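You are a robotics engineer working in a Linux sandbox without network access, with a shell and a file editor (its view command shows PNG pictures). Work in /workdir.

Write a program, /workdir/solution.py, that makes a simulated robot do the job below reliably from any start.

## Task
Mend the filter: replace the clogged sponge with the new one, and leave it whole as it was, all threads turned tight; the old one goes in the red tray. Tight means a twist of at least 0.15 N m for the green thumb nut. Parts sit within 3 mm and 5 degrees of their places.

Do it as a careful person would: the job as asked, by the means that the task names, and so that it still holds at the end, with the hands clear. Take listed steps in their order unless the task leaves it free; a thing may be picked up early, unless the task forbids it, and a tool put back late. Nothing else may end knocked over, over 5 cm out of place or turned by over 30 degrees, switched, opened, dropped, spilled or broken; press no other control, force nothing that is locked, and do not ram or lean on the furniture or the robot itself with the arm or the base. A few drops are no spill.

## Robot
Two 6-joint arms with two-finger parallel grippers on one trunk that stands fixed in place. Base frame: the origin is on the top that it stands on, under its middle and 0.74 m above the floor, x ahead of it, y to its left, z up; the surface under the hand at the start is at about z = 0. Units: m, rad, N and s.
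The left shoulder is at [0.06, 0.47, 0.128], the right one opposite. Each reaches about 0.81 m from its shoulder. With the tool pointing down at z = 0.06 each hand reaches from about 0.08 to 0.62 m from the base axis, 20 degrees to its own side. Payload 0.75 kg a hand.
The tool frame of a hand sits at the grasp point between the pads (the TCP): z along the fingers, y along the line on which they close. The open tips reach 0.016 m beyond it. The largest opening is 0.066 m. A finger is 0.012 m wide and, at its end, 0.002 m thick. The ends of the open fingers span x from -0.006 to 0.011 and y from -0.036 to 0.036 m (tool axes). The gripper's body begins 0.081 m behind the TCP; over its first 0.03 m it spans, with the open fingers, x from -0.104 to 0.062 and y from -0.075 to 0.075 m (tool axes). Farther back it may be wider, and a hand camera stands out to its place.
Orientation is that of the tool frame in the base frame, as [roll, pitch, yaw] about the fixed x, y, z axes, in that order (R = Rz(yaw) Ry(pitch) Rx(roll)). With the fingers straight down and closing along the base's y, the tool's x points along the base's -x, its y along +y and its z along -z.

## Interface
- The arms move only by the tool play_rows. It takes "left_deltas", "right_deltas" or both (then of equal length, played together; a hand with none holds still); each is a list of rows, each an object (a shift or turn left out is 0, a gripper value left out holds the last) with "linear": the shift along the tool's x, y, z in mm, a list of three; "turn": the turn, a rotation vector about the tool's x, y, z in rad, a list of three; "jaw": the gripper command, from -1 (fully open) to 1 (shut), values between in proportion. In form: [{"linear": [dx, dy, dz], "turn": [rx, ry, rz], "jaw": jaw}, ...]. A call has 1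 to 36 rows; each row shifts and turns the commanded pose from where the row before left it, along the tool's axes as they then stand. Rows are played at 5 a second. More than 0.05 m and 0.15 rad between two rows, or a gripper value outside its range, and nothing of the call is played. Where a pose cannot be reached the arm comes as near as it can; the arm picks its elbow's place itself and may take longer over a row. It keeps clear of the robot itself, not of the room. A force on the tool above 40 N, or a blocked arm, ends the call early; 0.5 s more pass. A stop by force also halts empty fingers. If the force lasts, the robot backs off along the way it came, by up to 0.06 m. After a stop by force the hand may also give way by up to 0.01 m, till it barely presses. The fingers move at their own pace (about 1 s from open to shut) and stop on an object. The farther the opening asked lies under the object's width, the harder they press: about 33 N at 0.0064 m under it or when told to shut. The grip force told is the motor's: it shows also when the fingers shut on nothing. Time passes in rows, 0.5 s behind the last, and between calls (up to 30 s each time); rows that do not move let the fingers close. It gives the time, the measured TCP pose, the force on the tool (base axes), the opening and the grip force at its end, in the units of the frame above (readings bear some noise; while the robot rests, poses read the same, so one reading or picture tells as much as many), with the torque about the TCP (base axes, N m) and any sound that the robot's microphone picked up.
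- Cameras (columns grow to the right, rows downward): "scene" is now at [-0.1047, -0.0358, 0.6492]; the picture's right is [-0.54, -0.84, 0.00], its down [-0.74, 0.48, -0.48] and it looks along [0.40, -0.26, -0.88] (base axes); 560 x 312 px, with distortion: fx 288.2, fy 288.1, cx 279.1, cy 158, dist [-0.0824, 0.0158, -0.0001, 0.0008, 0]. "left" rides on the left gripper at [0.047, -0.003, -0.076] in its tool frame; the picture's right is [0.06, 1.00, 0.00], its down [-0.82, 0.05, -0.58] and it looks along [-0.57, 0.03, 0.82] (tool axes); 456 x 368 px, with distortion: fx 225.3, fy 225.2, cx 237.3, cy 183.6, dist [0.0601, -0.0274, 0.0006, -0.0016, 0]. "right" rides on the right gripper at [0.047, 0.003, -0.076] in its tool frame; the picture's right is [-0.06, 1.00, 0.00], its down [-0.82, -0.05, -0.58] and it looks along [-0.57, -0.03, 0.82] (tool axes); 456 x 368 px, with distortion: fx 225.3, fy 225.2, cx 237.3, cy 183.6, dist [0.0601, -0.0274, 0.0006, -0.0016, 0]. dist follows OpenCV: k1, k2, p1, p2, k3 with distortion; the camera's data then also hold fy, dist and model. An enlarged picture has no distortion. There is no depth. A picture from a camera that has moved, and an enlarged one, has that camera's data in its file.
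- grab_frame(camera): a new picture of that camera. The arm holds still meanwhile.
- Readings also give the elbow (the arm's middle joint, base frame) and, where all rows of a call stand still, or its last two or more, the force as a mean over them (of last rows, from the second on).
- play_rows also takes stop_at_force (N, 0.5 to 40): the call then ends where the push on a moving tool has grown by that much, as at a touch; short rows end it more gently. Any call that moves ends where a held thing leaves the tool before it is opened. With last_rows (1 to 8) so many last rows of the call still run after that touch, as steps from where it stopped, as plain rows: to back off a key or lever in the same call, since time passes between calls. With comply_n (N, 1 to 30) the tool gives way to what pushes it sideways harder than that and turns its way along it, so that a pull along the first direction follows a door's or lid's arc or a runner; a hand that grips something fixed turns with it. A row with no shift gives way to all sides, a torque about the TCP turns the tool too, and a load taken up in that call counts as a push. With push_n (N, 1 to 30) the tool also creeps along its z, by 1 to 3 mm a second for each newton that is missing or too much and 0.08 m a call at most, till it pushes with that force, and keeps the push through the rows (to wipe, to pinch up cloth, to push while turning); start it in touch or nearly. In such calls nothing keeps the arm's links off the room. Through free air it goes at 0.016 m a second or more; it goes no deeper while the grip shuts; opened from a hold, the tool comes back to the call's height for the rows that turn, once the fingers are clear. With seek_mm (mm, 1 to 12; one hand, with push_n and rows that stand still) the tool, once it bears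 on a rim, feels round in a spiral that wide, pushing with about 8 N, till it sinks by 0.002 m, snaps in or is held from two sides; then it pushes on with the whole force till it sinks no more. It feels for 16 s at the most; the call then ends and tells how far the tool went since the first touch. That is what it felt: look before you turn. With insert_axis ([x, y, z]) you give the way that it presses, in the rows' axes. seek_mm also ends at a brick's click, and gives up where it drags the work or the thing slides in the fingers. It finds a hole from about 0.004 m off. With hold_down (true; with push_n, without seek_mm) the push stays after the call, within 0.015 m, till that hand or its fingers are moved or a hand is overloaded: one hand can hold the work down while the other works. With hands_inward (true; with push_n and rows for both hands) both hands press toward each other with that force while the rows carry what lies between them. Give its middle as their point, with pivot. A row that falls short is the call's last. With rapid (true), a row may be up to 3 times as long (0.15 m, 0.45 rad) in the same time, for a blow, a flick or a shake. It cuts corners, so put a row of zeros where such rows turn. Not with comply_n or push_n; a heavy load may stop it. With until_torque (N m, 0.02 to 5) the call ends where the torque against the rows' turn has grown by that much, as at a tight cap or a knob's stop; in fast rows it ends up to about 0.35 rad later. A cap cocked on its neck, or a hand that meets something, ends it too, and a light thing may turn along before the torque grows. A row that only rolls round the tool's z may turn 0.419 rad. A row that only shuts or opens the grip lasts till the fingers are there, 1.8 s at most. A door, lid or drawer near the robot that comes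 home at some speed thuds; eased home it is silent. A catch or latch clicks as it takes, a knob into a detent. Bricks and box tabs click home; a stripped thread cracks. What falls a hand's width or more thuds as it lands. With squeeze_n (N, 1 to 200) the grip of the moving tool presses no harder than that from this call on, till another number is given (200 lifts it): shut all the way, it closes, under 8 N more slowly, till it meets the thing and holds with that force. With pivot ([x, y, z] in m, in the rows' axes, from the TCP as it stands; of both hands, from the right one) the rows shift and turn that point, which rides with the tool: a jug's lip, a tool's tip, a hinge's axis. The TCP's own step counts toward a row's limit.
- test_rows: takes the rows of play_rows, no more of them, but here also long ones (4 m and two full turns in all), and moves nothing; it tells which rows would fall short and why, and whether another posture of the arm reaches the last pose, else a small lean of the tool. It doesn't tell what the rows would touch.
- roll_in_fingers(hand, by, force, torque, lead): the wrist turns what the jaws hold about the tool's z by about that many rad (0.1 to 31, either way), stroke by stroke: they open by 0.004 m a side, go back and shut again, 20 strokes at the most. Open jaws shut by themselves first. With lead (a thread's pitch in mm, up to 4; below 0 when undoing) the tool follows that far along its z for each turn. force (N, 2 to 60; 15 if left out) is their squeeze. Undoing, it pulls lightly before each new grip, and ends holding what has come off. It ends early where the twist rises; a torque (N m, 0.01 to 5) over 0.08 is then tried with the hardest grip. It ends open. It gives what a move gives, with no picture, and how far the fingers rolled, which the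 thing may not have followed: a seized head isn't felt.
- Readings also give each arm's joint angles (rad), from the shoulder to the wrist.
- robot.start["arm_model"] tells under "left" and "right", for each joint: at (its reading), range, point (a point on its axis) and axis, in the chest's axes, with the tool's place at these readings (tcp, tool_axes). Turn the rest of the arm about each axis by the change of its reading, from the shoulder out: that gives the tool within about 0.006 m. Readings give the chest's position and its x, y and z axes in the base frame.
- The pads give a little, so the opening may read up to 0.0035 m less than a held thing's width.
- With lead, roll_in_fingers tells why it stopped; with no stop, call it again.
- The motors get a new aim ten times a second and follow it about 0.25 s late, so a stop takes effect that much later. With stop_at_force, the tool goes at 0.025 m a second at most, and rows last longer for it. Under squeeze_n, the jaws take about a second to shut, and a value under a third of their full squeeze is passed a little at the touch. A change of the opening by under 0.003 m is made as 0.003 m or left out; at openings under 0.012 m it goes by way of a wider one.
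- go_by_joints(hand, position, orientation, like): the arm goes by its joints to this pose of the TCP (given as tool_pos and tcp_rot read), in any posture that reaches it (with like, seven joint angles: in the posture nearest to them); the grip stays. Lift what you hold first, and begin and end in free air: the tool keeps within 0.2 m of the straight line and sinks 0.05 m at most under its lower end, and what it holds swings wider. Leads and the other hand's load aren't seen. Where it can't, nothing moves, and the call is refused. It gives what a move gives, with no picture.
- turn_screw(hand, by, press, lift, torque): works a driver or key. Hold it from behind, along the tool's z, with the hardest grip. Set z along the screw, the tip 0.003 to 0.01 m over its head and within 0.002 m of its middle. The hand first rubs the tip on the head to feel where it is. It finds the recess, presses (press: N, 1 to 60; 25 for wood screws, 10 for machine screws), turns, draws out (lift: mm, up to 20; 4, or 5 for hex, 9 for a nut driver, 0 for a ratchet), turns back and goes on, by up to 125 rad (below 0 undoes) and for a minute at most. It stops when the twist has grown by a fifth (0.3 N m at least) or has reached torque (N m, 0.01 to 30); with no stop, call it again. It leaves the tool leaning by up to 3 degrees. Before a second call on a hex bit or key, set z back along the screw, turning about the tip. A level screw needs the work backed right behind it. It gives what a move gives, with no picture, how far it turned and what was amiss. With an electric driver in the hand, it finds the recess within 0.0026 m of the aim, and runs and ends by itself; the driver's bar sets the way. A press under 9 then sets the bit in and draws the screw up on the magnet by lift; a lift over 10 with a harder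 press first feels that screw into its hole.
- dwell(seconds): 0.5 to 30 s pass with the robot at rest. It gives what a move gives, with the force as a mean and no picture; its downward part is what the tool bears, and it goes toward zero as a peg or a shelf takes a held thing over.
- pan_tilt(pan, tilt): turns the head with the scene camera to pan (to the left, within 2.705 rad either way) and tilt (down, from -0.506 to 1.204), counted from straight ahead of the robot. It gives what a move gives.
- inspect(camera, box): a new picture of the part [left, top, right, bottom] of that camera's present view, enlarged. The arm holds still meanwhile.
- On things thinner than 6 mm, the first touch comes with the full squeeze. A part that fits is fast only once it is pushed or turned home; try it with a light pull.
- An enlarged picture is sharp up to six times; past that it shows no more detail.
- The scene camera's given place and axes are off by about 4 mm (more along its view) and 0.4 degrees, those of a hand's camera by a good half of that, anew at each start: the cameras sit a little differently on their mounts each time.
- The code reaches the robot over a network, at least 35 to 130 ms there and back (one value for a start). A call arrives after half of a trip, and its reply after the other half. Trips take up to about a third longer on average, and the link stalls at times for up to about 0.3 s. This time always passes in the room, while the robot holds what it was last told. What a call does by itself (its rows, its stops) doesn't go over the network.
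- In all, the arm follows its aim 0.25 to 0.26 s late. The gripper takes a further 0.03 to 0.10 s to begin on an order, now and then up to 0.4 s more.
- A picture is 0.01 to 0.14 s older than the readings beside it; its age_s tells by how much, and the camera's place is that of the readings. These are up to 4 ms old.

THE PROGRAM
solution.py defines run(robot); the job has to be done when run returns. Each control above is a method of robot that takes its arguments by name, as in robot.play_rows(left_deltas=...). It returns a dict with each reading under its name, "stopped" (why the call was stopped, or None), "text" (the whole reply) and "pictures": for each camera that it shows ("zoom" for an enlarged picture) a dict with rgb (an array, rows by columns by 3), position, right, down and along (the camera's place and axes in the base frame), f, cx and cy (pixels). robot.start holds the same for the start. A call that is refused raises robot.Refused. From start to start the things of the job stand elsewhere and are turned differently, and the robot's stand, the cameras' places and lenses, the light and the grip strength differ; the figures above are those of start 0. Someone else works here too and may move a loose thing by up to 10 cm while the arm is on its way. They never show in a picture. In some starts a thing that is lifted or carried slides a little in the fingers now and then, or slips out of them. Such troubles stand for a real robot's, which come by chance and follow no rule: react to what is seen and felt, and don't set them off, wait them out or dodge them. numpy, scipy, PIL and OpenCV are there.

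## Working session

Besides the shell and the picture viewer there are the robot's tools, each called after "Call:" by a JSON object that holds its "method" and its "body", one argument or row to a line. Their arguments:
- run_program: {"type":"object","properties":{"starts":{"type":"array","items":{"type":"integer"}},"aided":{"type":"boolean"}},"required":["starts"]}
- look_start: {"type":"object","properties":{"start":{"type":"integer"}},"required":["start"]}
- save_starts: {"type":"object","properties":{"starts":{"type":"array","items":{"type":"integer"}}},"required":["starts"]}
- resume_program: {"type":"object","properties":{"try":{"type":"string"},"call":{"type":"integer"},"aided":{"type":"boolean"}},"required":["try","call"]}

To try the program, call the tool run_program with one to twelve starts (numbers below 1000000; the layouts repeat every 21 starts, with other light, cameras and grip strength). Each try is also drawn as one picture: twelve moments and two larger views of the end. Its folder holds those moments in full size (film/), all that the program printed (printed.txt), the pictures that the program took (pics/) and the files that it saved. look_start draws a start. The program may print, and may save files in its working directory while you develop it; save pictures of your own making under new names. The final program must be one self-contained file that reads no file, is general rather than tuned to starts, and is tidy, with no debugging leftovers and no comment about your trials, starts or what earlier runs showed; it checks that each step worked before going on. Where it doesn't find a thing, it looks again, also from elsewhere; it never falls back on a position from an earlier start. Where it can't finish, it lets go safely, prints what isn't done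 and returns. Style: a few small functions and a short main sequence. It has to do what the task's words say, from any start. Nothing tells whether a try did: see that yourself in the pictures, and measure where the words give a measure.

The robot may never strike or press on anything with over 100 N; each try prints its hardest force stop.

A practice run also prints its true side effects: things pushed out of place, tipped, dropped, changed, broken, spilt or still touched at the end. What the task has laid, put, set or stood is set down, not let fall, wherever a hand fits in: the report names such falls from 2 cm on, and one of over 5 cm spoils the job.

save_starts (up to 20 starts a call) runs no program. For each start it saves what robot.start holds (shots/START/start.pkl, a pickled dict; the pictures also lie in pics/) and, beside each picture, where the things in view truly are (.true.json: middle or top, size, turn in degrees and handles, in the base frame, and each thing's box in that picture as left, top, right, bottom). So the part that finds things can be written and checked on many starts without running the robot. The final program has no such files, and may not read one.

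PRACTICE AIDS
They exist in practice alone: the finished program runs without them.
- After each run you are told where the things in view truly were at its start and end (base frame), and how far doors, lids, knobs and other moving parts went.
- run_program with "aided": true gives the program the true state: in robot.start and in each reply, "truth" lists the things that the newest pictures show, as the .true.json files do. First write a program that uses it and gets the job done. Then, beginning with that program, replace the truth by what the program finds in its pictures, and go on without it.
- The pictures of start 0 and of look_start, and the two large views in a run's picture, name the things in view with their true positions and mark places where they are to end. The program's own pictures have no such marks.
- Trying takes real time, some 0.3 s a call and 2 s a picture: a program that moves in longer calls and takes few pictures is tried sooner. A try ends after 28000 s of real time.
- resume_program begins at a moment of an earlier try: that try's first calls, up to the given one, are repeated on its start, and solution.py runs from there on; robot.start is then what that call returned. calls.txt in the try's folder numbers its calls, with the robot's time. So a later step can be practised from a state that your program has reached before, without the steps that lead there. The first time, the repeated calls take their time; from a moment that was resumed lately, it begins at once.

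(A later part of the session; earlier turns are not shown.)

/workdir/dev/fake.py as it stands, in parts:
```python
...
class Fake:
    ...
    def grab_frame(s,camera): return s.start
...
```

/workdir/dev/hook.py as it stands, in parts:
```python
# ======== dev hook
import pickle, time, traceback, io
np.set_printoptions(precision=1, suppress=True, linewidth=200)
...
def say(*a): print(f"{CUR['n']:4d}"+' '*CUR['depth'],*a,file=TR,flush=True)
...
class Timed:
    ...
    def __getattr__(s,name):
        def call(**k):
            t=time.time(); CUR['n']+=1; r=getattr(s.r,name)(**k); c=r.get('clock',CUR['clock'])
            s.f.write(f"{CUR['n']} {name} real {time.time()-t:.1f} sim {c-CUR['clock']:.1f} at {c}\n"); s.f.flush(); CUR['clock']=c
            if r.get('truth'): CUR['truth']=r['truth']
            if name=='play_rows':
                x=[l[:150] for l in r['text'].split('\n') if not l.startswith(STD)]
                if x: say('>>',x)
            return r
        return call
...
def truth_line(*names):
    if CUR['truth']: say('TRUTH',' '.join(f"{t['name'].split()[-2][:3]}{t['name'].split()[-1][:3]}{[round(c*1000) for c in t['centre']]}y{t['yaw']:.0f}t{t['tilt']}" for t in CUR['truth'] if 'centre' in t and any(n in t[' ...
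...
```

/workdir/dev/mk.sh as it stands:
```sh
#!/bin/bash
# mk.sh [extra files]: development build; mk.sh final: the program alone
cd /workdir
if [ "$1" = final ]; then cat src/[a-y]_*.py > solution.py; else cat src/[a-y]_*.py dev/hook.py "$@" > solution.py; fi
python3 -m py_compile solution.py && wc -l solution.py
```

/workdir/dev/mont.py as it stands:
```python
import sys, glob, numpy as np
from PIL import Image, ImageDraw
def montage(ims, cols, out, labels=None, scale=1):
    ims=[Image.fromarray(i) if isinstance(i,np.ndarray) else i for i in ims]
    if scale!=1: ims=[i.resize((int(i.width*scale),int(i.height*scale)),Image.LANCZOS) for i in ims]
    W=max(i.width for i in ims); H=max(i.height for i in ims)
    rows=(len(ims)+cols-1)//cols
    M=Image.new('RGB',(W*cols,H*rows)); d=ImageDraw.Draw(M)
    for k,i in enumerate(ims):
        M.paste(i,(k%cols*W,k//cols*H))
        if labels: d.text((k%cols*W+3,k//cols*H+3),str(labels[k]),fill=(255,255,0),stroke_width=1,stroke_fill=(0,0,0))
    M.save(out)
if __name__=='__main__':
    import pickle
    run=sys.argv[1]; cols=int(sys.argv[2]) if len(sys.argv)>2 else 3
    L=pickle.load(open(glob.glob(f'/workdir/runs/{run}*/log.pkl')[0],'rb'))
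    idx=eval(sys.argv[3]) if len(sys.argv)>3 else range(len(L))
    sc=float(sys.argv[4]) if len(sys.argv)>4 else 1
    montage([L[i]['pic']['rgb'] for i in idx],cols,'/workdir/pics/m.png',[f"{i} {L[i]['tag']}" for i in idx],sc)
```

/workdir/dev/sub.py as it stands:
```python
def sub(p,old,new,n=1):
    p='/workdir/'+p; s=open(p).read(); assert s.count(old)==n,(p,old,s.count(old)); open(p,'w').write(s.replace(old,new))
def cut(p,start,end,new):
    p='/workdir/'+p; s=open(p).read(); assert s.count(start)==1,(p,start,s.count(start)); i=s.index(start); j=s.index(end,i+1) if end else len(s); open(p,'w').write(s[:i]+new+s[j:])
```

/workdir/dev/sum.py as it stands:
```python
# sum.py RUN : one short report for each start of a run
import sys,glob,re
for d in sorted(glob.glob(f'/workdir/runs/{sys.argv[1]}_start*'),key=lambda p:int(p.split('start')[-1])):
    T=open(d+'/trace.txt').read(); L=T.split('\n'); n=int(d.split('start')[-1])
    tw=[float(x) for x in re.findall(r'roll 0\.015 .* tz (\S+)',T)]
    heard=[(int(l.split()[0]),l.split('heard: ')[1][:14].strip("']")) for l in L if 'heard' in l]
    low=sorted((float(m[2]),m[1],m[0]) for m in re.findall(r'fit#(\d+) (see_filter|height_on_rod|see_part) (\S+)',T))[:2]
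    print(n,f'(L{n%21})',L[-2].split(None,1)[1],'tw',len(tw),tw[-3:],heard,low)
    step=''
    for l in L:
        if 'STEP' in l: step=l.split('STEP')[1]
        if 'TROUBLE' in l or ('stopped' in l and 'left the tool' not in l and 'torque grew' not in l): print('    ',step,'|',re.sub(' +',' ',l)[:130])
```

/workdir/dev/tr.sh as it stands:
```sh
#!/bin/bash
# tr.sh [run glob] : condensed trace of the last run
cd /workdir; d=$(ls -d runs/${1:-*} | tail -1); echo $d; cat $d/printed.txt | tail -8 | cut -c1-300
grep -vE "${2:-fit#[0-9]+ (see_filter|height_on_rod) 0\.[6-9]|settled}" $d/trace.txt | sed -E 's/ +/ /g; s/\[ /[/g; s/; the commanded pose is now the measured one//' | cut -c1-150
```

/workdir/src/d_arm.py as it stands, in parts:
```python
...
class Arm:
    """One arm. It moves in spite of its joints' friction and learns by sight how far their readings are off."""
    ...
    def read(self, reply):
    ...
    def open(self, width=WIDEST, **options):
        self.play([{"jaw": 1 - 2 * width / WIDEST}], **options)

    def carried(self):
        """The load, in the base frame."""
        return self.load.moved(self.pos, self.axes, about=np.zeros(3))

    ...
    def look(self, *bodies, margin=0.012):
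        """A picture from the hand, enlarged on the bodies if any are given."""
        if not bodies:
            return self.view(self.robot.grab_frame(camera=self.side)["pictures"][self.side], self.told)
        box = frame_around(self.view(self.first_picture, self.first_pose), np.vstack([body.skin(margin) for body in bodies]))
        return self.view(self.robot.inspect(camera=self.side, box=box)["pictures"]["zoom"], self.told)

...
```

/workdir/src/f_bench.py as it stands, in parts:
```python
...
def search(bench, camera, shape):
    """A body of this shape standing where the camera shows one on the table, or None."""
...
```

```bash
cd /workdir; cat dev/off.py; ls runs/031_start4/pics | wc -l; ls runs/031_start4/pics | grep scene | tr '\n' ' '; python3 - <<'EOF'
import sys; sys.path.insert(0,'dev')
from mont import *
import glob
fs=sorted(glob.glob('/workdir/runs/031_start4/pics/*_scene.png'))
fs=[f for f in fs if int(f.split('/')[-1][:3])>=340][:4]
montage([Image.open(f).convert('RGB') for f in fs],2,'/workdir/pics/m.png',[f.split('/')[-1] for f in fs],1.4)
EOF
```

```text
import pickle,json,sys,glob,time
sys.path.insert(0,'/workdir/dev')
from mont import montage
exec(''.join(open(f).read() for f in sorted(glob.glob('/workdir/src/[a-y]_*.py'))))
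np.set_printoptions(precision=2,suppress=True,linewidth=200)
NUTSHAPE=NUT.shape; Body.lobes=None
class Unpk(pickle.Unpickler):
    def persistent_load(s,k): return globals().get(k)
def folder(run): return sorted(glob.glob(f'/workdir/runs/{run}*' if '_' not in run else f'/workdir/runs/{run.split("_")[0]}_start{run.split("_")[1]}'))[0]
def log(run,_c={}):
    if run not in _c: _c[run]=Unpk(open(folder(run)+'/log.pkl','rb')).load()
    return _c[run]
def picture_of(run,call):
    calls=[int(l.split()[0]) for l in open(folder(run)+'/times.txt') if l.split()[1] in ('grab_frame','inspect')]
    pics=sorted(glob.glob(folder(run)+'/pics/*.png'),key=lambda p:int(p.split('/')[-1].split('_')[0]))
    return pics[calls.index(call)-len(calls)]
def entry(run,i):
    e=log(run)[i]; v=View.__new__(View); v.__dict__.update(e['view']); v.blurs={}
    v.rgb=cv2.imread(picture_of(run,v.call))[...,::-1].astype(np.float32)
    return v,e['guess'],e['screens'],e['body'],e['kw']
def overlay(view, body, screens=(),g=1):
    im=(255*(view.rgb/255)**g).astype(np.uint8).copy()
    P,N,D=visible_outline(view,body,screens)
    for u in view.project(P) if len(P) else []: cv2.circle(im,tuple((u*16).astype(int)),12,(255,0,255),-1,cv2.LINE_AA,4)
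    return im
604
000_scene.json 000_scene.png 008_scene.json 008_scene.png 010_scene.json 010_scene.png 012_scene.json 012_scene.png 016_scene.json 016_scene.png 334_scene.json 334_scene.png 357_scene.json 357_scene.png 398_scene.json 398_scene.png 401_scene.json 401_scene.png 403_scene.json 403_scene.png 407_scene.json 407_scene.png 412_scene.json 412_scene.png 414_scene.json 414_scene.png 418_scene.json 418_scene.png 423_scene.json 423_scene.png 425_scene.json 425_scene.png 438_scene.json 438_scene.png 441_scene.json 441_scene.png 443_scene.json 443_scene.png 447_scene.json 447_scene.png 452_scene.json 452_scene.png 454_scene.json 454_scene.png 458_scene.json 458_scene.png 463_scene.json 463_scene.png 465_scene.json 465_scene.png 469_scene.json 469_scene.png 494_scene.json 494_scene.png 497_scene.json 497_scene.png 499_scene.json 499_scene.png 503_scene.json 503_scene.png 508_scene.json 508_scene.png 510_scene.json 510_scene.png 514_scene.json 514_scene.png 519_scene.json 519_scene.png 521_scene.json 521_scene.png 539_scene.json 539_scene.png 542_scene.json 542_scene.png 544_scene.json 544_scene.png 548_scene.json 548_scene.png 553_scene.json 553_scene.png 555_scene.json 555_scene.png 559_scene.json 559_scene.png 564_scene.json 564_scene.png 566_scene.json 566_scene.png 570_scene.json 570_scene.png 595_scene.json 595_scene.png 598_scene.json 598_scene.png 600_scene.json 600_scene.png 604_scene.json 604_scene.png 609_scene.json 609_scene.png 611_scene.json 611_scene.png 615_scene.json 615_scene.png 620_scene.json 620_scene.png 622_scene.json 622_scene.png 626_scene.json 626_scene.png 641_scene.json 641_scene.png 644_scene.json 644_scene.png 646_scene.json 646_scene.png 650_scene.json 650_scene.png 655_scene.json 655_scene.png 657_scene.json 657_scene.png 661_scene.json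 661_scene.png 666_scene.json 666_scene.png 668_scene.json 668_scene.png 672_scene.json 672_scene.png 
```

View /workdir/pics/m.png

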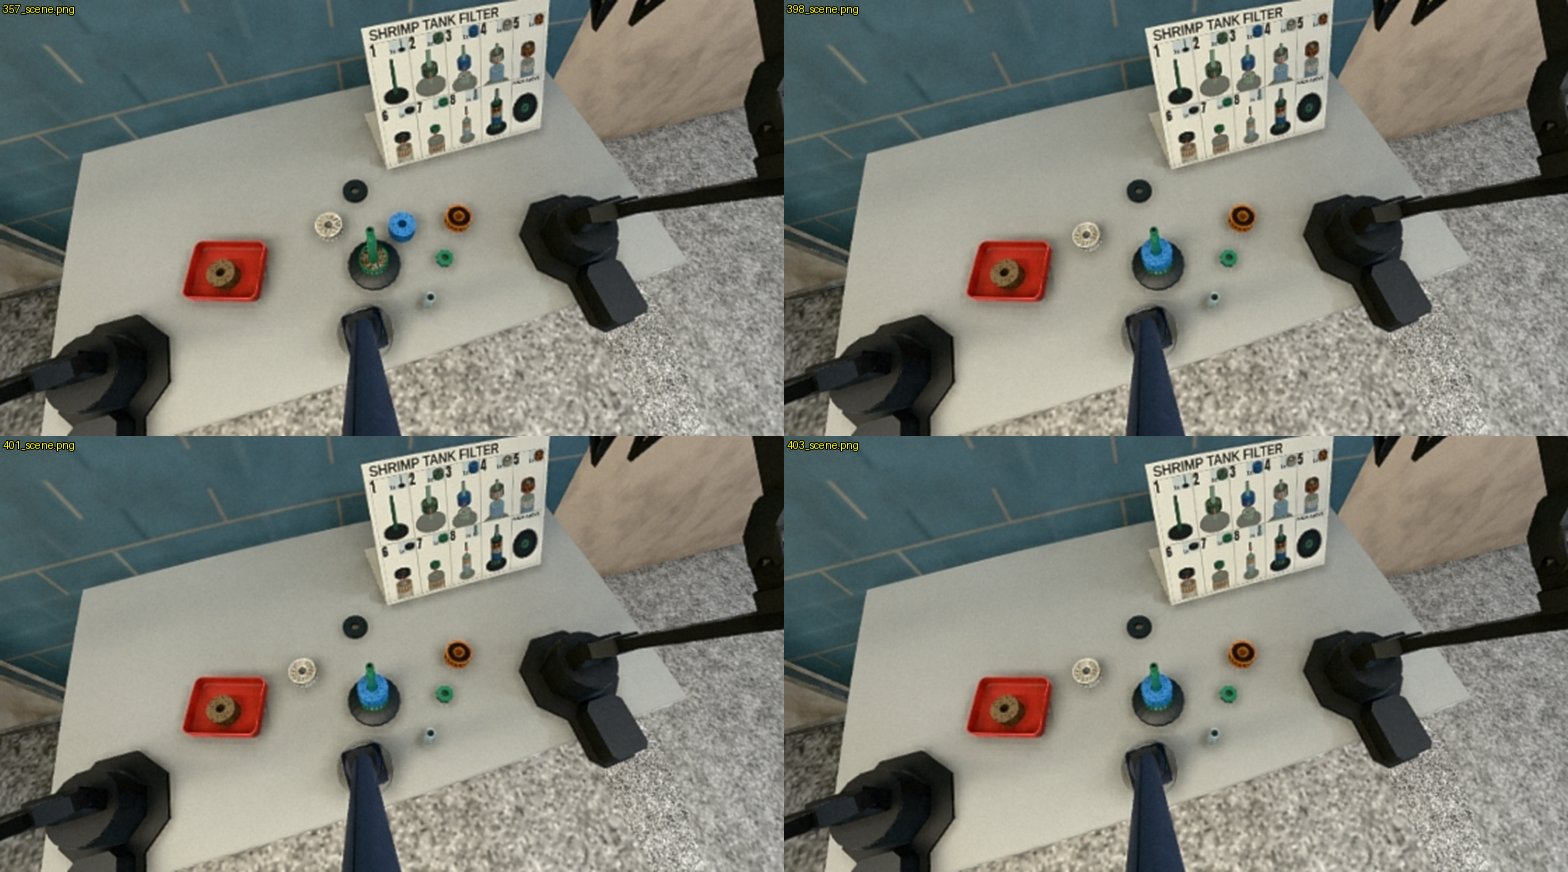

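```bash
cd /workdir; cat > dev/scores.py <<'EOF'
import sys,glob,re,collections,numpy as np
S=collections.defaultdict(list)
for d in sorted(sum([glob.glob(f'/workdir/runs/{r}_start*') for r in sys.argv[1:]],[])):
    L=open(d+'/trace.txt').read().split('\n'); part=''
    for i,l in enumerate(L):
        if 'STEP' in l: part=' '.join(l.split('STEP')[1].split()[1:-1])
        m=re.search(r'fit#(\d+) (\w+) (\S+)',l)
        if not m or not part or 'fit#' in L[i+1] and m[2]=='best_fit' and L[i+1].split()[0]==l.split()[0]: continue
        kind=m[2] if m[2]!='best_fit' else 'load' if ' load ' in L[i+1] else 'survey' if 'learnt' in L[i+1] else 'part'
        S[kind,part if kind in('load','part','height_on_rod') else ''].append((float(m[3]),d.split('start')[-1],m[1]))
for k,v in sorted(S.items()): v.sort(); print(k,len(v),'med',v[len(v)//2][0],' '.join(f'{a}({b}#{c})' for a,b,c in v[:6]))
EOF
python3 dev/scores.py 031; dev/tr.sh 031_start2 | sed -n '/STEP 6/,/STEP 7/p' | head -90
```

```text
('calibrate', '') 16 med 0.96 0.82(5#2) 0.85(2#2) 0.88(14#2) 0.88(5#20) 0.89(4#2) 0.89(8#22)
('ease_off', '') 8 med 0.74 0.66(6#120) 0.68(2#129) 0.7(9#88) 0.72(8#117) 0.74(1#119) 0.77(4#119)
('height_on_rod', 'cover') 7 med 0.92 0.81(14#177) 0.84(5#182) 0.88(9#171) 0.92(8#197) 0.93(1#198) 0.93(2#243)
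('height_on_rod', 'new sponge') 10 med 0.87 0.48(2#177) 0.54(2#193) 0.77(2#207) 0.85(6#164) 0.85(9#135) 0.87(5#146)
('height_on_rod', 'orange basket') 7 med 0.93 0.89(5#170) 0.91(2#231) 0.92(8#185) 0.93(14#165) 0.94(1#186) 0.96(6#188)
('height_on_rod', 'outlet pipe') 9 med 0.92 0.9(5#274) 0.91(1#270) 0.91(8#269) 0.92(5#254) 0.92(5#256) 0.93(14#255)
('height_on_rod', 'thumb nut') 265 med 0.77 0.51(2#112) 0.56(6#254) 0.57(5#236) 0.58(4#105) 0.6(6#251) 0.61(8#245)
('height_on_rod', 'white basket') 30 med 0.37 0.27(4#287) 0.28(4#250) 0.3(4#208) 0.31(4#201) 0.31(4#243) 0.31(4#313)
('load', 'clogged sponge') 16 med 0.73 0.67(2#159) 0.69(5#132) 0.69(9#118) 0.7(6#150) 0.7(8#147) 0.71(1#149)
('load', 'cover') 37 med 0.8 0.72(1#189) 0.73(14#172) 0.74(1#128) 0.74(5#177) 0.77(14#169) 0.77(2#238)
('load', 'new sponge') 32 med 0.81 0.02(2#174) 0.03(2#190) 0.19(2#185) 0.69(9#126) 0.69(9#130) 0.7(9#127)
('load', 'orange basket') 37 med 0.87 0.83(4#134) 0.83(9#103) 0.83(9#104) 0.84(14#102) 0.84(14#156) 0.84(8#133)
('load', 'outlet pipe') 40 med 0.87 0.78(5#245) 0.79(6#55) 0.8(6#263) 0.82(1#261) 0.82(1#262) 0.82(6#264)
('load', 'thumb nut') 37 med 0.77 0.67(5#103) 0.67(8#118) 0.68(14#88) 0.68(4#120) 0.69(1#201) 0.71(8#201)
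('load', 'white basket') 37 med 0.83 0.75(8#140) 0.76(1#141) 0.77(1#165) 0.78(1#142) 0.78(6#171) 0.79(4#141)
('part', 'clogged sponge') 8 med 0.97 0.66(1#150) 0.67(2#160) 0.7(14#124) 0.96(5#134) 0.97(4#151) 0.97(8#149)
('part', 'cover') 22 med 0.86 0.77(1#187) 0.78(1#129) 0.79(8#127) 0.81(1#188) 0.81(6#190) 0.81(8#187)
('part', 'new sponge') 21 med 0.96 0.0(2#175) 0.0(2#191) 0.81(1#152) 0.86(9#125) 0.89(4#153) 0.91(5#136)
('part', 'orange basket') 22 med 0.94 0.9(14#155) 0.91(2#221) 0.91(6#178) 0.91(8#175) 0.92(2#146) 0.92(8#134)
('part', 'outlet pipe') 24 med 0.87 0.33(4#43) 0.37(8#34) 0.75(6#262) 0.76(2#304) 0.79(2#66) 0.8(6#261)
('part', 'thumb nut') 22 med 0.9 0.83(5#105) 0.87(1#199) 0.87(5#183) 0.88(8#198) 0.88(9#172) 0.89(1#200)
('part', 'white basket') 30 med 0.94 0.23(4#264) 0.24(4#165) 0.44(4#185) 0.51(4#212) 0.51(4#213) 0.59(4#233)
('search', '') 129 med 0.3 0.0(4#209) 0.0(4#210) 0.0(4#258) 0.0(4#259) 0.0(4#261) 0.0(4#262)
('see_filter', '') 1060 med 0.71 0.5(2#201) 0.52(2#200) 0.52(6#266) 0.53(6#78) 0.55(2#108) 0.55(2#203)
('survey', '') 78 med 0.68 0.24(6#11) 0.27(1#30) 0.27(4#25) 0.3(2#41) 0.31(2#29) 0.32(2#11)
 307 ==== STEP 6 new sponge rod
 307 take new sponge t=551/803
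 309 fit#161 best_fit 0.98 moved [3.6 1.3 -0.3] lean [0.3 -0.1] foot [14.1 -262.1 -0.3]
 309 TRUTH filsta[167, -29, 86]y-117t0 newspo[9, -261, 18]y-104t0
 311 fit#162 best_fit 0.93 moved [0.3 -0. 0.3] lean [0. 0.1] foot [14.3 -262.2 0.3]
 311 TRUTH filsta[167, -29, 86]y-117t0 newspo[9, -261, 18]y-104t0
 314 pinch 0.0511 0.9 pos [10.1 -260.6 30.7] F [-0.8 0.3 0.1] tz -0.02
 314 lift right new sponge t=565/813
 316 fit#163 best_fit 0.81 moved [1.9 0.6 0.4] lean [-0.5 0.4] foot [17.8 -263.5 64.1]
 316 load [16.5 1.2 26.6] [-40.1 0.1] 0.0511 0.4
 316 TRUTH filsta[167, -29, 86]y-117t0 newspo[10, -261, 82]y-103t0
 316 slip_on right [169.5 -32.3 46. ] 5.76 t=568/816
 318 fit#164 best_fit 0.87 moved [-0.5 0.1 -0.7] lean [-0.1 0.6] foot [167.3 -31.6 205.5]
 318 load [17.2 0.9 26.8] [-39.9 0.4] 0.051 0.8
 318 TRUTH filsta[167, -29, 86]y-117t0 newspo[161, -30, 223]y-108t1
 324 fit#167 best_fit 0.83 moved [0.2 0.1 -0.6] lean [-0.9 -0.1] foot [170.8 -27.8 194.4]
 324 load [17.5 1. 27.3] [-39.9 0.4] 0.051 0.9
 324 TRUTH filsta[167, -29, 86]y-117t0 newspo[164, -27, 211]y-108t1
 328 >> ['stopped in row 11 (right hand): the held thing left the tool']
 329 >> ["stopped in row 5 (right hand): the force on the tool changed by as much as was asked; the commanded pose now lies on the row's line, as far 
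 329 !!TROUBLE lower the right arm was stopped in row 5 (right hand): the force on the tool changed by as much as was asked; the commanded pose now li
 329 regroup new sponge t=591/839
 336 fit#170 search 0.58 moved [-0.3 1.1 -3.8] lean [-0.1 0.4] foot [159.9 -35.1 -3.8]
 336 set_down right [290. 5. 0.] 0.698 t=605/852
 339 fit#171 best_fit 0.21 moved [-1.9 0.2 6.3] lean [2. -3.8] foot [284.8 2.9 71. ]
 339 fit#172 best_fit 0.13 moved [0.3 2.2 7.9] lean [6.5 -1.1] foot [284.9 3.6 64.6]
 339 fit#173 best_fit 0.21 moved [-1.9 0. -1.7] lean [1.9 -3.7] foot [284.8 2.7 71. ]
 339 fit#174 best_fit 0.02 moved [-2.8 1.5 4.3] lean [0.9 0.2] foot [284.4 2.3 52.9]
 339 load [17.5 1. 27.3] [-39.9 0.4] 0.0504 0.1
 339 TRUTH filsta[161, -33, 86]y-115t0 newspo[160, -34, 64]y-115t0
 342 lowered [-0.4 -0.6 -1.9] pos [285.6 -0.6 29.9] F [0.9 1.8 1.8] tz -0.16
 345 fit#175 best_fit 0.00 moved [-17.7 -6.8 -0.9] lean [-0. -0.] foot [272.3 -1.8 -0.9]
 345 !!TROUBLE see_part the new sponge is not seen where it stood
 345 regroup new sponge t=626/863
 352 fit#176 search 0.61 moved [0. 1.1 -4.6] lean [-0.1 0.4] foot [160.1 -35.1 -4.6]
 352 find_part new sponge t=638/873
 355 fit#177 height_on_rod 0.48 moved [-1.4 -0.4 -3.9] lean [0.9 0. ] foot [158.2 -34.9 42.1]
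 355 take new sponge t=642/874
 358 TRUTH filsta[161, -33, 86]y-115t0 newspo[160, -34, 64]y-115t0
 360 TRUTH filsta[161, -33, 86]y-115t0 newspo[160, -34, 64]y-115t0
 362 >> ['stopped in row 1 (right hand): the held thing left the tool']
 363 pinch 0.0501 1.1 pos [161.7 -32.7 69.7] F [-0.2 5.5 1. ] tz -0.08
 363 lift right new sponge t=661/890
 365 fit#182 best_fit 0.09 moved [-0.1 -0.1 8.3] lean [0.2 1.6] foot [167.2 -39.3 221.8]
 365 fit#183 best_fit 0.11 moved [-3.4 -6.8 0.5] lean [-0.9 -0.7] foot [164.4 -44.9 206. ]
 365 fit#184 best_fit 0.05 moved [1.6 -1.3 7.4] lean [0.4 -0.3] foot [168.8 -39.8 228.9]
 365 fit#185 best_fit 0.19 moved [1.7 -1.7 -1.5] lean [4.4 1.4] foot [167.1 -40.6 196.1]
 365 load [18.1 0. 25.6] [-40.5 -0. ] 0.0498 0.0
 365 TRUTH filsta[161, -32, 86]y-115t0 newspo[160, -32, 64]y-109t0
 365 !!TROUBLE lift the new sponge is not seen in the fingers
 365 regroup new sponge t=667/898
 372 fit#186 search 0.56 moved [-0. 1.8 -4. ] lean [-0.1 0.3] foot [160.2 -34.2 -4. ]
 372 set_down right [290. 5. 0.] 0.698 t=680/910
 375 fit#187 best_fit 0.23 moved [-0.4 1.5 4.6] lean [0.9 -2.7] foot [285.5 6.3 68.6]
 375 fit#188 best_fit 0.17 moved [-2.7 2.5 7.1] lean [6.7 -1.5] foot [280.5 6.7 63.3]
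 375 fit#189 best_fit 0.23 moved [-0.7 1.4 -3.3] lean [1. -2.8] foot [285.2 6.2 68.7]
 375 fit#190 best_fit 0.03 moved [-0.7 3.3 2.8] lean [-0.6 0.5] foot [285.9 6.5 50.8]
 375 load [18.1 0. 25.6] [-40.5 -0. ] 0.0498 0.2
 375 TRUTH filsta[161, -32, 86]y-115t0 newspo[160, -32, 64]y-109t0
 378 lowered [1. 0.1 -1.1] pos [286.9 1.6 29.7] F [-2.5 -3.6 2.4] tz -0.22
 381 fit#191 best_fit 0.00 moved [-15.8 -5.5 -0.5] lean [-0. 0.] foot [274.3 -0.5 -0.5]
 381 !!TROUBLE see_part the new sponge is not seen where it stood
 381 regroup new sponge t=702/922
 388 fit#192 search 0.57 moved [0.1 1.8 -4.3] lean [-0.1 0.3] foot [160.3 -34.2 -4.3]
 388 find_part new sponge t=715/932
 391 fit#193 height_on_rod 0.54 moved [-1.2 0.1 -3.8] lean [1.2 0.1] foot [158.4 -33.7 42.2]
 391 take new sponge t=718/934
 394 TRUTH filsta[161, -32, 86]y-115t0 newspo[160, -32, 64]y-109t0
 396 TRUTH filsta[161, -32, 86]y-115t0 newspo[160, -32, 64]y-109t0
 398 >> ['stopped in row 1 (right hand): the held thing left the tool']
 401 >> ['stopped in row 1 (right hand): the held thing left the tool']
 402 pinch 0.0513 0.6 pos [161.8 -31.7 69.6] F [-0.1 -0.5 0.7] tz 0.01
 402 lift right new sponge t=743/954
 404 fit#198 best_fit 0.91 moved [-1.5 1.8 -1.8] lean [-0.1 -2.4] foot [165.9 -33.4 212.1]
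 404 load [21.1 1.7 25. ] [-41.1 -1.9] 0.0513 0.6
 404 TRUTH filsta[161, -32, 86]y-115t0 newspo[160, -33, 229]y-107t2
 404 slip_on right [166.8 -33.8 46. ] 5.76 t=749/961
 406 fit#199 best_fit 0.92 moved [0.1 -0. -0. ] lean [0.1 -0.3] foot [166.7 -34.5 210.2]
 406 load [21.1 1.7 25. ] [-41.1 -1.8] 0.0513 0.8
 406 TRUTH filsta[161, -32, 86]y-115t0 newspo[161, -34, 226]y-108t1
 406 fit#200 see_filter 0.52 moved [2.2 -0.1 -0.6] lean [0.3 -0.1] foot [168.3 -33.6 -0.6]
 406 fit#201 see_filter 0.50 moved [0.2 -0.4 -0.5] lean [0.5 -0.2] foot [168.3 -33.9 -1.2]
 412 fit#202 best_fit 0.90 moved [0.2 -0.1 0.1] lean [0.4 -0.2] foot [169.9 -34.9 189.7]
 412 load [20.9 1.7 25. ] [-41.2 -1.7] 0.0513 0.1
 412 TRUTH filsta[161, -32, 86]y-115t0 newspo[165, -34, 206]y-108t0
 412 fit#203 see_filter 0.55 moved [-3.3 2. 0.4] lean [-0.1 -0.1] foot [165.9 -32.1 0.4]
 415 lowered [-0.5 0.2 -1.1] pos [161.4 -30.3 78.4] F [-1.6 0.7 3.3] tz -0.16
 418 seat 43.9
 418 TRUTH filsta[161, -32, 86]y-115t0 newspo[161, -32, 64]y-106t0
 420 ==== STEP 7 white basket rod
```

```bash
cd /workdir; cat > /tmp/e.py <<'EOF'
exec(open('/workdir/dev/sub.py').read())
sub('dev/hook.py',"""                if x: say('>>',x)
""","""                h='left_' if 'left_deltas' in k else 'right_'
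                if x: say('>>',np.array(r[h+'tool_pos'])*1000,r[h+'ft_force'],r[h+'gripper_width'],r[h+'grip_force'],len(k[h+'deltas']),[re.sub(r'; the commanded.*| \\(\\w+ hand\\)|stopped in ','',y) for y in x])
""")
sub('dev/hook.py','import pickle, time,','import re, pickle, time,')
sub('dev/sum.py',"if 'TROUBLE' in l or ('stopped' in l and 'left the tool' not in l and 'torque grew' not in l):","if 'TROUBLE' in l:")
EOF
python3 /tmp/e.py
cat > dev/x4.py <<'EOF'
RESUME='/workdir/runs/031_start2/state307.pkl'
STOP=7
_play=Arm.play
def play(s,rows,**k):
    r=_play(s,rows,**k)
    if not r and s.load:
        s.look(s.carried(),margin=.03); say('foot',s.carried().foot*1000); truth_line('new','stand')
        if 'force' in s.reply['stopped']: raise SystemExit
    return r
Arm.play=play
EOF
dev/mk.sh dev/x4.py;  dev/tr.sh 031_start5 "zzzz" | sed -n '/STEP 11/,$p' | head -48
```

```text
1486 solution.py
 569 ==== STEP 11 outlet pipe rod
 569 take outlet pipe t=920/1404
 571 fit#243 best_fit 0.90 moved [-0.9 0.4 1.7] lean [-0.3 0.4] foot [140.9 -140.6 1.7]
 571 TRUTH filsta[130, -20, 86]y-80t0 outpip[140, -138, 25]y-44t0
 573 fit#244 best_fit 0.88 moved [-0.2 0.3 1.7] lean [-0.3 0.4] foot [140.8 -140.5 1.7]
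 573 TRUTH filsta[130, -20, 86]y-80t0 outpip[140, -138, 25]y-44t0
 575 settled [0.2 -0.4 -0.2]
 576 pinch 0.0168 33.3 pos [141. -140.8 36. ] F [0.2 -1.2 -0.7] tz 0.04
 576 lift right outlet pipe t=930/1410
 578 fit#245 best_fit 0.78 moved [0. 0.2 0.1] lean [-0.4 1. ] foot [141.3 -141.6 60.9]
 578 load [8.6 -0.1 33.1] [-15. 0.4] 0.0168 33.0
 578 TRUTH filsta[130, -20, 86]y-80t0 outpip[140, -139, 85]y-44t1
 578 slip_on right [131.4 -21.1 161. ] 1.4 t=933/1413
 580 fit#246 best_fit 0.92 moved [0.4 -0.1 -0.2] lean [0.1 -0.2] foot [131.4 -20.5 208.9]
 580 load [8.7 -0.5 33.3] [-15. 0.3] 0.0168 32.6
 580 TRUTH filsta[130, -20, 86]y-80t0 outpip[131, -19, 233]y-14t0
 580 fit#247 see_filter 0.66 moved [0.5 -1.8 2. ] lean [-0.4 0.6] foot [132.6 -24.1 2. ]
 580 fit#248 see_filter 0.65 moved [0.1 0.7 -0.6] lean [-0.3 0.5] foot [132.5 -23.3 1.4]
 585 settled [-1.2 0.3 -0.4]
 586 fit#249 best_fit 0.86 moved [0.2 0.1 -0.3] lean [-0.1 0.5] foot [130.3 -21.2 190.7]
 586 load [8.6 -0.7 33.7] [-14.9 0.3] 0.0168 33.1
 586 TRUTH filsta[130, -20, 86]y-80t0 outpip[130, -20, 215]y-14t0
 586 fit#250 see_filter 0.61 moved [-0.2 -0.4 1.1] lean [-0.4 0. ] foot [132.6 -22.9 1.1]
 586 fit#251 see_filter 0.62 moved [-0.8 -0. -0.5] lean [-0.7 -0.1] foot [132.4 -22.6 0.6]
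 588 settled [0.3 -0.6 -0.2]
 590 lowered [0.9 1. 0.5] pos [130.2 -22.7 203.8] F [0.2 2.9 6. ] tz -0.02
 591 pull right -4.0 pos [130. -24.1 199.2] F [0.6 0.6 2.1] tz -0.02
 592 pull right -7.9 pos [129.8 -24.2 197.4] F [0.6 4.2 12.4] tz -0.02
 592 bear 10 pos [129.8 -24.2 197.4] F [0.6 4.2 12.4] tz -0.02
 593 pull right -3.6 pos [130.1 -23.5 196.7] F [3. 9.8 18.5] tz 0.01
 593 bear 16 pos [130.1 -23.5 196.7] F [3. 9.8 18.5] tz 0.01
 594 pull right -3.5 pos [130.5 -23.8 196.1] F [2.3 9.7 18.8] tz -0.01
 595 >> ['heard: snap']
 595 pull right -3.2 pos [130.3 -24.7 193.7] F [2. 14.1 26.7] tz 0.05
 596 pull right 4.7 pos [130.2 -24.7 193.4] F [1.7 6.7 21.1] tz 0.05
 596 bear 22 pos [130.2 -24.7 193.4] F [1.7 6.7 21.1] tz 0.05
 597 pull right 12.0 pos [130.1 -24.5 193.5] F [-0.7 -4.1 3.2] tz -0.03
 598 pull right -2.8 pos [130.1 -24.2 193.5] F [0.7 -0.2 11.4] tz 0.08
 599 pull right 5.4 pos [130.1 -23.8 193.7] F [-0.7 -1.9 3.4] tz 0.01
 600 pull right -2.6 pos [130. -23.7 193.8] F [0.1 -3.2 1.2] tz 0.03
 601 pull right -4.8 pos [130. -24.3 193.5] F [0.2 2.4 7.7] tz -0.01
 601 bear 6 pos [130. -24.3 193.5] F [0.2 2.4 7.7] tz -0.01
 604 fit#252 see_filter 0.62 moved [1. 0.7 1. ] lean [-0.6 0.3] foot [133.4 -22.9 1. ]
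 604 fit#253 see_filter 0.61 moved [0. -0. -2.] lean [-0.7 -0.5] foot [133.6 -21.1 -1. ]
 604 fit#254 height_on_rod 0.92 moved [-0.1 -0.7 0.3] lean [-1.3 -3.2] foot [131.9 -21.7 161.8]
 604 seat 164.1
 604 TRUTH filsta[130, -20, 86]y-80t0 outpip[130, -22, 186]y-18t4
 604 !!TROUBLE slip_on the outlet pipe does not sit all the way down
```

Call:
{"method": "resume_program", "body": {
  "try": "runs/031_start2",
  "call": 307,
  "aided": true
}}

```text
start 2: the program ran to its end; ended at 606 s after 29 calls; force stops 0; side effects: none; picture: runs/032_start2/film.png
truly, at the start (base frame, m): filter stand middle [0.166, -0.035, 0.086], turned -129.0 degrees; green gravel basket middle [0.166, -0.035, 0.033], turned -129.0 degrees; new sponge middle [0.009, -0.261, 0.018], turned -104.0 degrees; white ring basket middle [0.166, -0.035, 0.094], turned -129.0 degrees; orange carbon basket middle [0.166, -0.035, 0.12], turned -129.0 degrees; filter cover middle [0.166, -0.035, 0.138], turned -129.0 degrees; green thumb nut middle [0.166, -0.035, 0.15], turned -129.0 degrees; outlet pipe middle [0.166, -0.035, 0.186], turned -129.0 degrees; clogged sponge middle [0.166, -0.035, 0.063], turned -129.0 degrees; tower scrap top [0.062, 0.264, 0.004], turned -95.0 degrees; leaflet middle [0.384, -0.415, 0.133], turned -71.0 degrees; red tray middle [0.062, 0.264, 0.015], turned -95.0 degrees
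truly, at the end (base frame, m): filter stand middle [0.167, -0.028, 0.086], turned -117.0 degrees; green gravel basket middle [0.167, -0.029, 0.033], turned -117.0 degrees; new sponge middle [0.167, -0.029, 0.064], turned 95.0 degrees; white ring basket middle [0.137, -0.231, 0.013], turned -134.0 degrees; orange carbon basket middle [0.003, -0.128, 0.013], turned -143.0 degrees; filter cover middle [0.287, -0.114, 0.005], turned 147.0 degrees; green thumb nut middle [0.195, -0.157, 0.007], turned -129.0 degrees; outlet pipe middle [0.092, -0.141, 0.025], turned -101.0 degrees; clogged sponge middle [0.066, 0.262, 0.022], turned -147.0 degrees; tower scrap top [0.062, 0.264, 0.004], turned -95.0 degrees; red tray middle [0.062, 0.264, 0.015], turned -95.0 degrees
```

```bash
cd /workdir; dev/tr.sh 032_start2 zzzz | tail -32; grep -n "STEP 6" -A32 runs/031_start2/trace.txt | grep -E "see_filter|settled|slip_on" | cut -c1-140
```

```text
 309 TRUTH filsta[167, -29, 86]y-117t0 newspo[9, -261, 18]y-104t0
 311 fit#1 best_fit 0.90 moved [0. -0.2 0.2] lean [0. 0.1] foot [14.3 -262.1 0.2]
 311 TRUTH filsta[167, -29, 86]y-117t0 newspo[9, -261, 18]y-104t0
 313 settled [0.2 -0.2 -0.1]
 315 pinch 0.051 1.5 pos [9.3 -260.1 31.3] F [0.4 -1.4 0.3] tz 0.05
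 315 lift right new sponge t=566/638
 317 fit#2 best_fit 0.81 moved [2.3 0.4 0.2] lean [0.6 -0. ] foot [15. -261.8 63.4]
 317 load [16.6 1. 26.7] [-40.8 0.4] 0.051 0.8
 317 TRUTH filsta[167, -29, 86]y-117t0 newspo[8, -260, 80]y-102t0
 317 slip_on right [169.5 -32.3 46. ] 2.97 t=569/641
 320 fit#3 best_fit 0.89 moved [1. 1.1 -0.1] lean [1.3 0.2] foot [167.5 -30.2 206.8]
 320 load [16.7 -0.1 26.8] [-39.6 -0. ] 0.051 1.7
 320 TRUTH filsta[167, -29, 86]y-117t0 newspo[166, -29, 224]y92t0
 320 fit#4 see_filter 0.75 moved [1.1 2.3 -0.1] lean [-0.4 -0.1] foot [171.3 -29.7 -0.1]
 320 fit#5 see_filter 0.77 moved [0.1 0.1 -0. ] lean [-0.4 -0.2] foot [171.5 -29.6 -0.1]
 323 settled [-0.3 0.2 -0.2]
 324 fit#6 best_fit 0.84 moved [-0.4 -0.2 -0.3] lean [-0.4 -0.5] foot [169.4 -30. 189.5]
 324 load [16.6 0. 27.2] [-39.6 0.3] 0.051 0.8
 324 TRUTH filsta[167, -29, 86]y-117t0 newspo[167, -29, 207]y93t2
 324 fit#7 see_filter 0.69 moved [-1. -0.2 0.2] lean [-0.2 0.1] foot [170.1 -30.2 0.2]
 324 fit#8 see_filter 0.75 moved [-0.1 0. -0.3] lean [-0.1 0.1] foot [169.9 -30.3 -0.1]
 327 settled [0.5 0. -0.2]
 328 >> [177. -34.4 139.9] [0.4, 1.1, 1.0] 0.051 0.8 25 ['row 15: the held thing left the tool']
 329 foot [170.3 -29.9 103.7]
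 329 TRUTH filsta[167, -29, 86]y-117t0 newspo[167, -29, 129]y95t0
 331 lowered [0.3 0.8 4.1] pos [176.3 -30.8 81.2] F [-2.5 -4. 1.9] tz 0.05
 334 fit#9 see_filter 0.71 moved [0.5 0.3 -0.9] lean [0.7 0.4] foot [168.9 -30.4 -0.9]
 334 fit#10 see_filter 0.68 moved [-1.3 0.5 0.1] lean [1.2 -0.1] foot [166.9 -29. -0.8]
 334 fit#11 height_on_rod 0.93 moved [1.8 -0.8 1.6] lean [0.7 0.1] foot [169.8 -30. 45.3]
 334 seat 44.3
 334 TRUTH filsta[167, -28, 86]y-117t0 newspo[167, -29, 64]y95t0
 336 END t=606/678
377- 312  settled [ 0.8 -0.5 -0.4]
383- 316 slip_on right [169.5 -32.3  46. ] 5.76 t=568/816
387- 318  fit#165 see_filter 0.79 moved [1.3 3.8 1.5] lean [-0.5  0.1] foot [171.7 -28.7   1.5]
388- 318  fit#166 see_filter 0.84 moved [-0.2  0.2  0.4] lean [-0.6  0.1] foot [171.8 -28.5   1.9]
389- 323  settled [0.7 0.1 3.1]
393- 324  fit#168 see_filter 0.67 moved [-0.3  0.   1.2] lean [ 0.1 -0. ] foot [170.2 -28.2   1.2]
394- 324  fit#169 see_filter 0.68 moved [-0.4  0.2  0.4] lean [ 0.1 -0. ] foot [169.9 -28.    1.6]
395- 327  settled [ 0.  -0.1 -0.5]
```

```bash
cd /workdir; cat > solution.py <<'EOF'
def run(robot):
    s=robot.start
    print(s['text'][:900])
    for k in range(3):
        r=robot.grab_frame(camera='right')
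        print(r['clock'],[(t['name'],t['centre'],t['tilt']) for t in r['truth'] if 'centre' in t and ('new' in t['name'] or 'stand' in t['name'])])
        if k==0: robot.inspect(camera='scene',box=[200,110,340,230])
        robot.dwell(seconds=2)
EOF
```

```text
(no output)
```

Call:
{"method": "resume_program", "body": {
  "try": "runs/031_start2",
  "call": 329,
  "aided": true
}}

```text
start 2: the program crashed; ended at 594 s after 1 calls; force stops 0; side effects: tower sponge is still touched; tower sponge does not stay where it was left; picture: runs/033_start2/film.png
truly, at the start (base frame, m): filter stand middle [0.166, -0.035, 0.086], turned -129.0 degrees; green gravel basket middle [0.166, -0.035, 0.033], turned -129.0 degrees; new sponge middle [0.009, -0.261, 0.018], turned -104.0 degrees; white ring basket middle [0.166, -0.035, 0.094], turned -129.0 degrees; orange carbon basket middle [0.166, -0.035, 0.12], turned -129.0 degrees; filter cover middle [0.166, -0.035, 0.138], turned -129.0 degrees; green thumb nut middle [0.166, -0.035, 0.15], turned -129.0 degrees; outlet pipe middle [0.166, -0.035, 0.186], turned -129.0 degrees; clogged sponge middle [0.166, -0.035, 0.063], turned -129.0 degrees; tower scrap top [0.062, 0.264, 0.004], turned -95.0 degrees; leaflet middle [0.384, -0.415, 0.133], turned -71.0 degrees; red tray middle [0.062, 0.264, 0.015], turned -95.0 degrees
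truly, at the end (base frame, m): filter stand middle [0.166, -0.029, 0.086], turned -117.0 degrees; green gravel basket middle [0.167, -0.029, 0.033], turned -117.0 degrees; new sponge middle [0.166, -0.029, 0.073], turned -105.0 degrees; white ring basket middle [0.137, -0.231, 0.013], turned -134.0 degrees; orange carbon basket middle [0.003, -0.128, 0.013], turned -143.0 degrees; filter cover middle [0.287, -0.114, 0.005], turned 147.0 degrees; green thumb nut middle [0.195, -0.157, 0.007], turned -129.0 degrees; outlet pipe middle [0.092, -0.141, 0.025], turned -101.0 degrees; clogged sponge middle [0.066, 0.262, 0.022], turned -147.0 degrees; tower scrap top [0.062, 0.264, 0.004], turned -95.0 degrees; red tray middle [0.062, 0.264, 0.015], turned -95.0 degrees; leaflet middle [0.384, -0.415, 0.133], turned -71.0 degrees
clock: 593.5
left_tool_pos: [0.2677, 0.4676, 0.3786]
left_tcp_rot: [3.117, 0.03, 3.1]
left_ft_force: [0.6, 0.7, 2.2]
left_torque: [0.01, 0.16, 0.06]
left_gripper_width: 0.066
left_grip_force: 0.2
left_joint angles: [0.035, -0.386, 0.0, 1.433, -0.028, 2.066, -0.021]
left_elbow: [0.0019, 0.4718, 0.428]
right_tool_pos: [0.1648, -0.0334, 0.0904]
right_tcp_rot: [-3.136, 0.752, 2.585]
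right_ft_force: [-1.4, 1.4, 2.2]
right_torque: [-0.18, -0.09, -0.07]
right_gripper_width: 0.0504
right_grip_force: 0.0
right_joint angles: [1.592, 0.635, 0.0, 1.265, -0.611, 1.689, 2.218]
right_elbow: [0.0552, -0.244, 0.334]
right joints allow a turn about the tool's z of: [0.698, -3.142]
chest position: [-0.0001, -0.0, 0.1279]
chest axes: [[1.0, 0.0, 0.0], [0.0, 1.0, 0.0], [0.0, 0.0, 1.0]]
head pan, tilt: [-0.3, 1.101]
Traceback (most recent call last):
  File "solution.py", line 6, in run
    print(r['clock'],[(t['name'],t['centre'],t['tilt']) for t in r['truth'] if 'centre' in t and ('new' in t['name'] or 'stand' in t['name'])])
          ~^^^^^^^^^
KeyError: 'clock'
```

```bash
cd /workdir; for d in runs/031_start* runs/027_start[37]; do echo $d; sed -n '/STEP 11/,$p' $d/trace.txt | grep -E "lowered|snap|seat|TRUTH|height_on_rod|pull" | sed -E 's/ +/ /g; s/\[ /[/g' | awk '/lowered/{p=1} p' | grep -B2 -A1 -E "snap" | cut -c1-110 | head -4;  sed -n '/STEP 11/,$p' $d/trace.txt | grep -E -A1 "seat " | sed -E 's/ +/ /g' | tr '\n' ' '; echo; done
```

```text
runs/031_start1
 603 pull right -4.2 pos [240.1 -108.2 196.9] F [1. 1.9 14.6] tz 0.0
 604 pull right -7.4 pos [239.9 -108.5 196.7] F [2.4 6.6 19.3] tz 0.0
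 605 >> ['heard: snap']
 605 pull right -2.7 pos [240. -109. 196.1] F [4.8 7.4 22.6] tz 0.03
 611 seat 160.9  611 TRUTH filsta[244, -109, 86]y-166t0 outpip[244, -109, 186]y-143t0 
runs/031_start14
 609 pull right -6.1 pos [57.9 -243.2 197.3] F [0.1 7.5 17. ] tz 0.02
 610 pull right -5.0 pos [57.9 -243.2 197.1] F [1. 7.2 22.4] tz 0.01
 611 >> ['heard: snap']
 611 pull right -4.6 pos [57.7 -243.7 196.6] F [1. 12.2 30.8] tz 0.02
 620 seat 161.0  620 TRUTH filsta[64, -243, 86]y-25t0 outpip[64, -243, 186]y-157t0 
runs/031_start2
 673 pull right -3.9 pos [163.8 -42.7 196.4] F [2.8 10.1 18.3] tz 0.02
 674 pull right -3.7 pos [163.8 -42.8 196.3] F [2.7 11.2 20.7] tz 0.03
 675 >> ['heard: snap']
 675 pull right -6.3 pos [163.5 -43.6 195.8] F [2.8 12.8 27.6] tz 0.0
 680 seat 160.8  680 TRUTH filsta[161, -40, 86]y-122t0 outpip[161, -40, 186]y-122t0 
runs/031_start4

runs/031_start5
 593 pull right -3.6 pos [130.1 -23.5 196.7] F [3. 9.8 18.5] tz 0.01
 594 pull right -3.5 pos [130.5 -23.8 196.1] F [2.3 9.7 18.8] tz -0.01
 595 >> ['heard: snap']
 595 pull right -3.2 pos [130.3 -24.7 193.7] F [2. 14.1 26.7] tz 0.05
 604 seat 164.1  604 TRUTH filsta[130, -20, 86]y-80t0 outpip[130, -22, 186]y-18t4 --  664 seat 161.0  664 TRUTH filsta[133, -15, 86]y-80t0 outpip[133, -15, 186]y12t0 
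runs/031_start6
 624 pull right -4.1 pos [278. -31.4 197.8] F [1.3 2.2 12.3] tz 0.04
 625 pull right -3.7 pos [278. -31.5 197.9] F [1.5 3.4 15.1] tz 0.0
 626 >> ['heard: snap']
 626 pull right -6.9 pos [277.9 -31.2 196.6] F [2. 1.4 20.7] tz 0.0
 633 seat 161.0  633 TRUTH filsta[279, -30, 86]y-135t0 outpip[279, -30, 186]y-123t0 
runs/031_start8
 588 pull right -4.1 pos [156.8 -184. 197.5] F [2.1 5.7 18. ] tz 0.02
 589 pull right -4.0 pos [156.9 -184.1 197.1] F [1.1 5.5 17.6] tz 0.0
 590 >> ['heard: snap']
 590 pull right -4.4 pos [156.5 -184.2 196.3] F [3.7 9.2 26.6] tz 0.05
 595 seat 161.0  595 TRUTH filsta[157, -177, 86]y-68t0 outpip[157, -177, 186]y-66t0 
runs/031_start9
 614 pull right 3.7 pos [274.3 -14.6 196.9] F [1.8 6.1 13.1] tz 0.02
 615 pull right -2.9 pos [274.4 -14.4 196.5] F [1.8 5.3 16.6] tz -0.02
 616 >> ['heard: snap']
 616 pull right -5.4 pos [273.9 -14.8 195.9] F [3.3 9.9 24.6] tz 0.02
 622 seat 161.0  622 TRUTH filsta[275, -12, 86]y-94t0 outpip[275, -12, 186]y-89t0 
runs/027_start3
 598 lowered [-0.3 -0.3 1.8] pos [200.3 29.8 210.4] F [-0.2 -2.4 5.9] tz 0.01
 599 pull left -12.0 pos [200.2 29.9 203.1] F [3.2 -13.3 20.1] tz 0.0
 600 >> ['heard: snap']
 600 pull left -12.0 pos [199.7 30.7 202.3] F [5. -17.1 33. ] tz 0.02
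 606 seat 160.9  606 TRUTH filsta[199, 31, 86]y-91t0 outpip[199, 31, 186]y-48t0 
runs/027_start7
 647 lowered [0.1 0.9 -3.1] pos [124.1 -80.3 203.9] F [-0.4 1.5 2.9] tz -0.03
 648 pull right -12.0 pos [124. -80.8 201.4] F [1.3 8.2 20.9] tz -0.04
 649 >> ['heard: snap']
 649 pull right -12.0 pos [123.7 -82.5 199.6] F [2.3 13.3 28.3] tz 0.01
 656 seat 161.0  656 TRUTH filsta[131, -83, 86]y-138t0 outpip[131, -83, 186]y-78t0 
```

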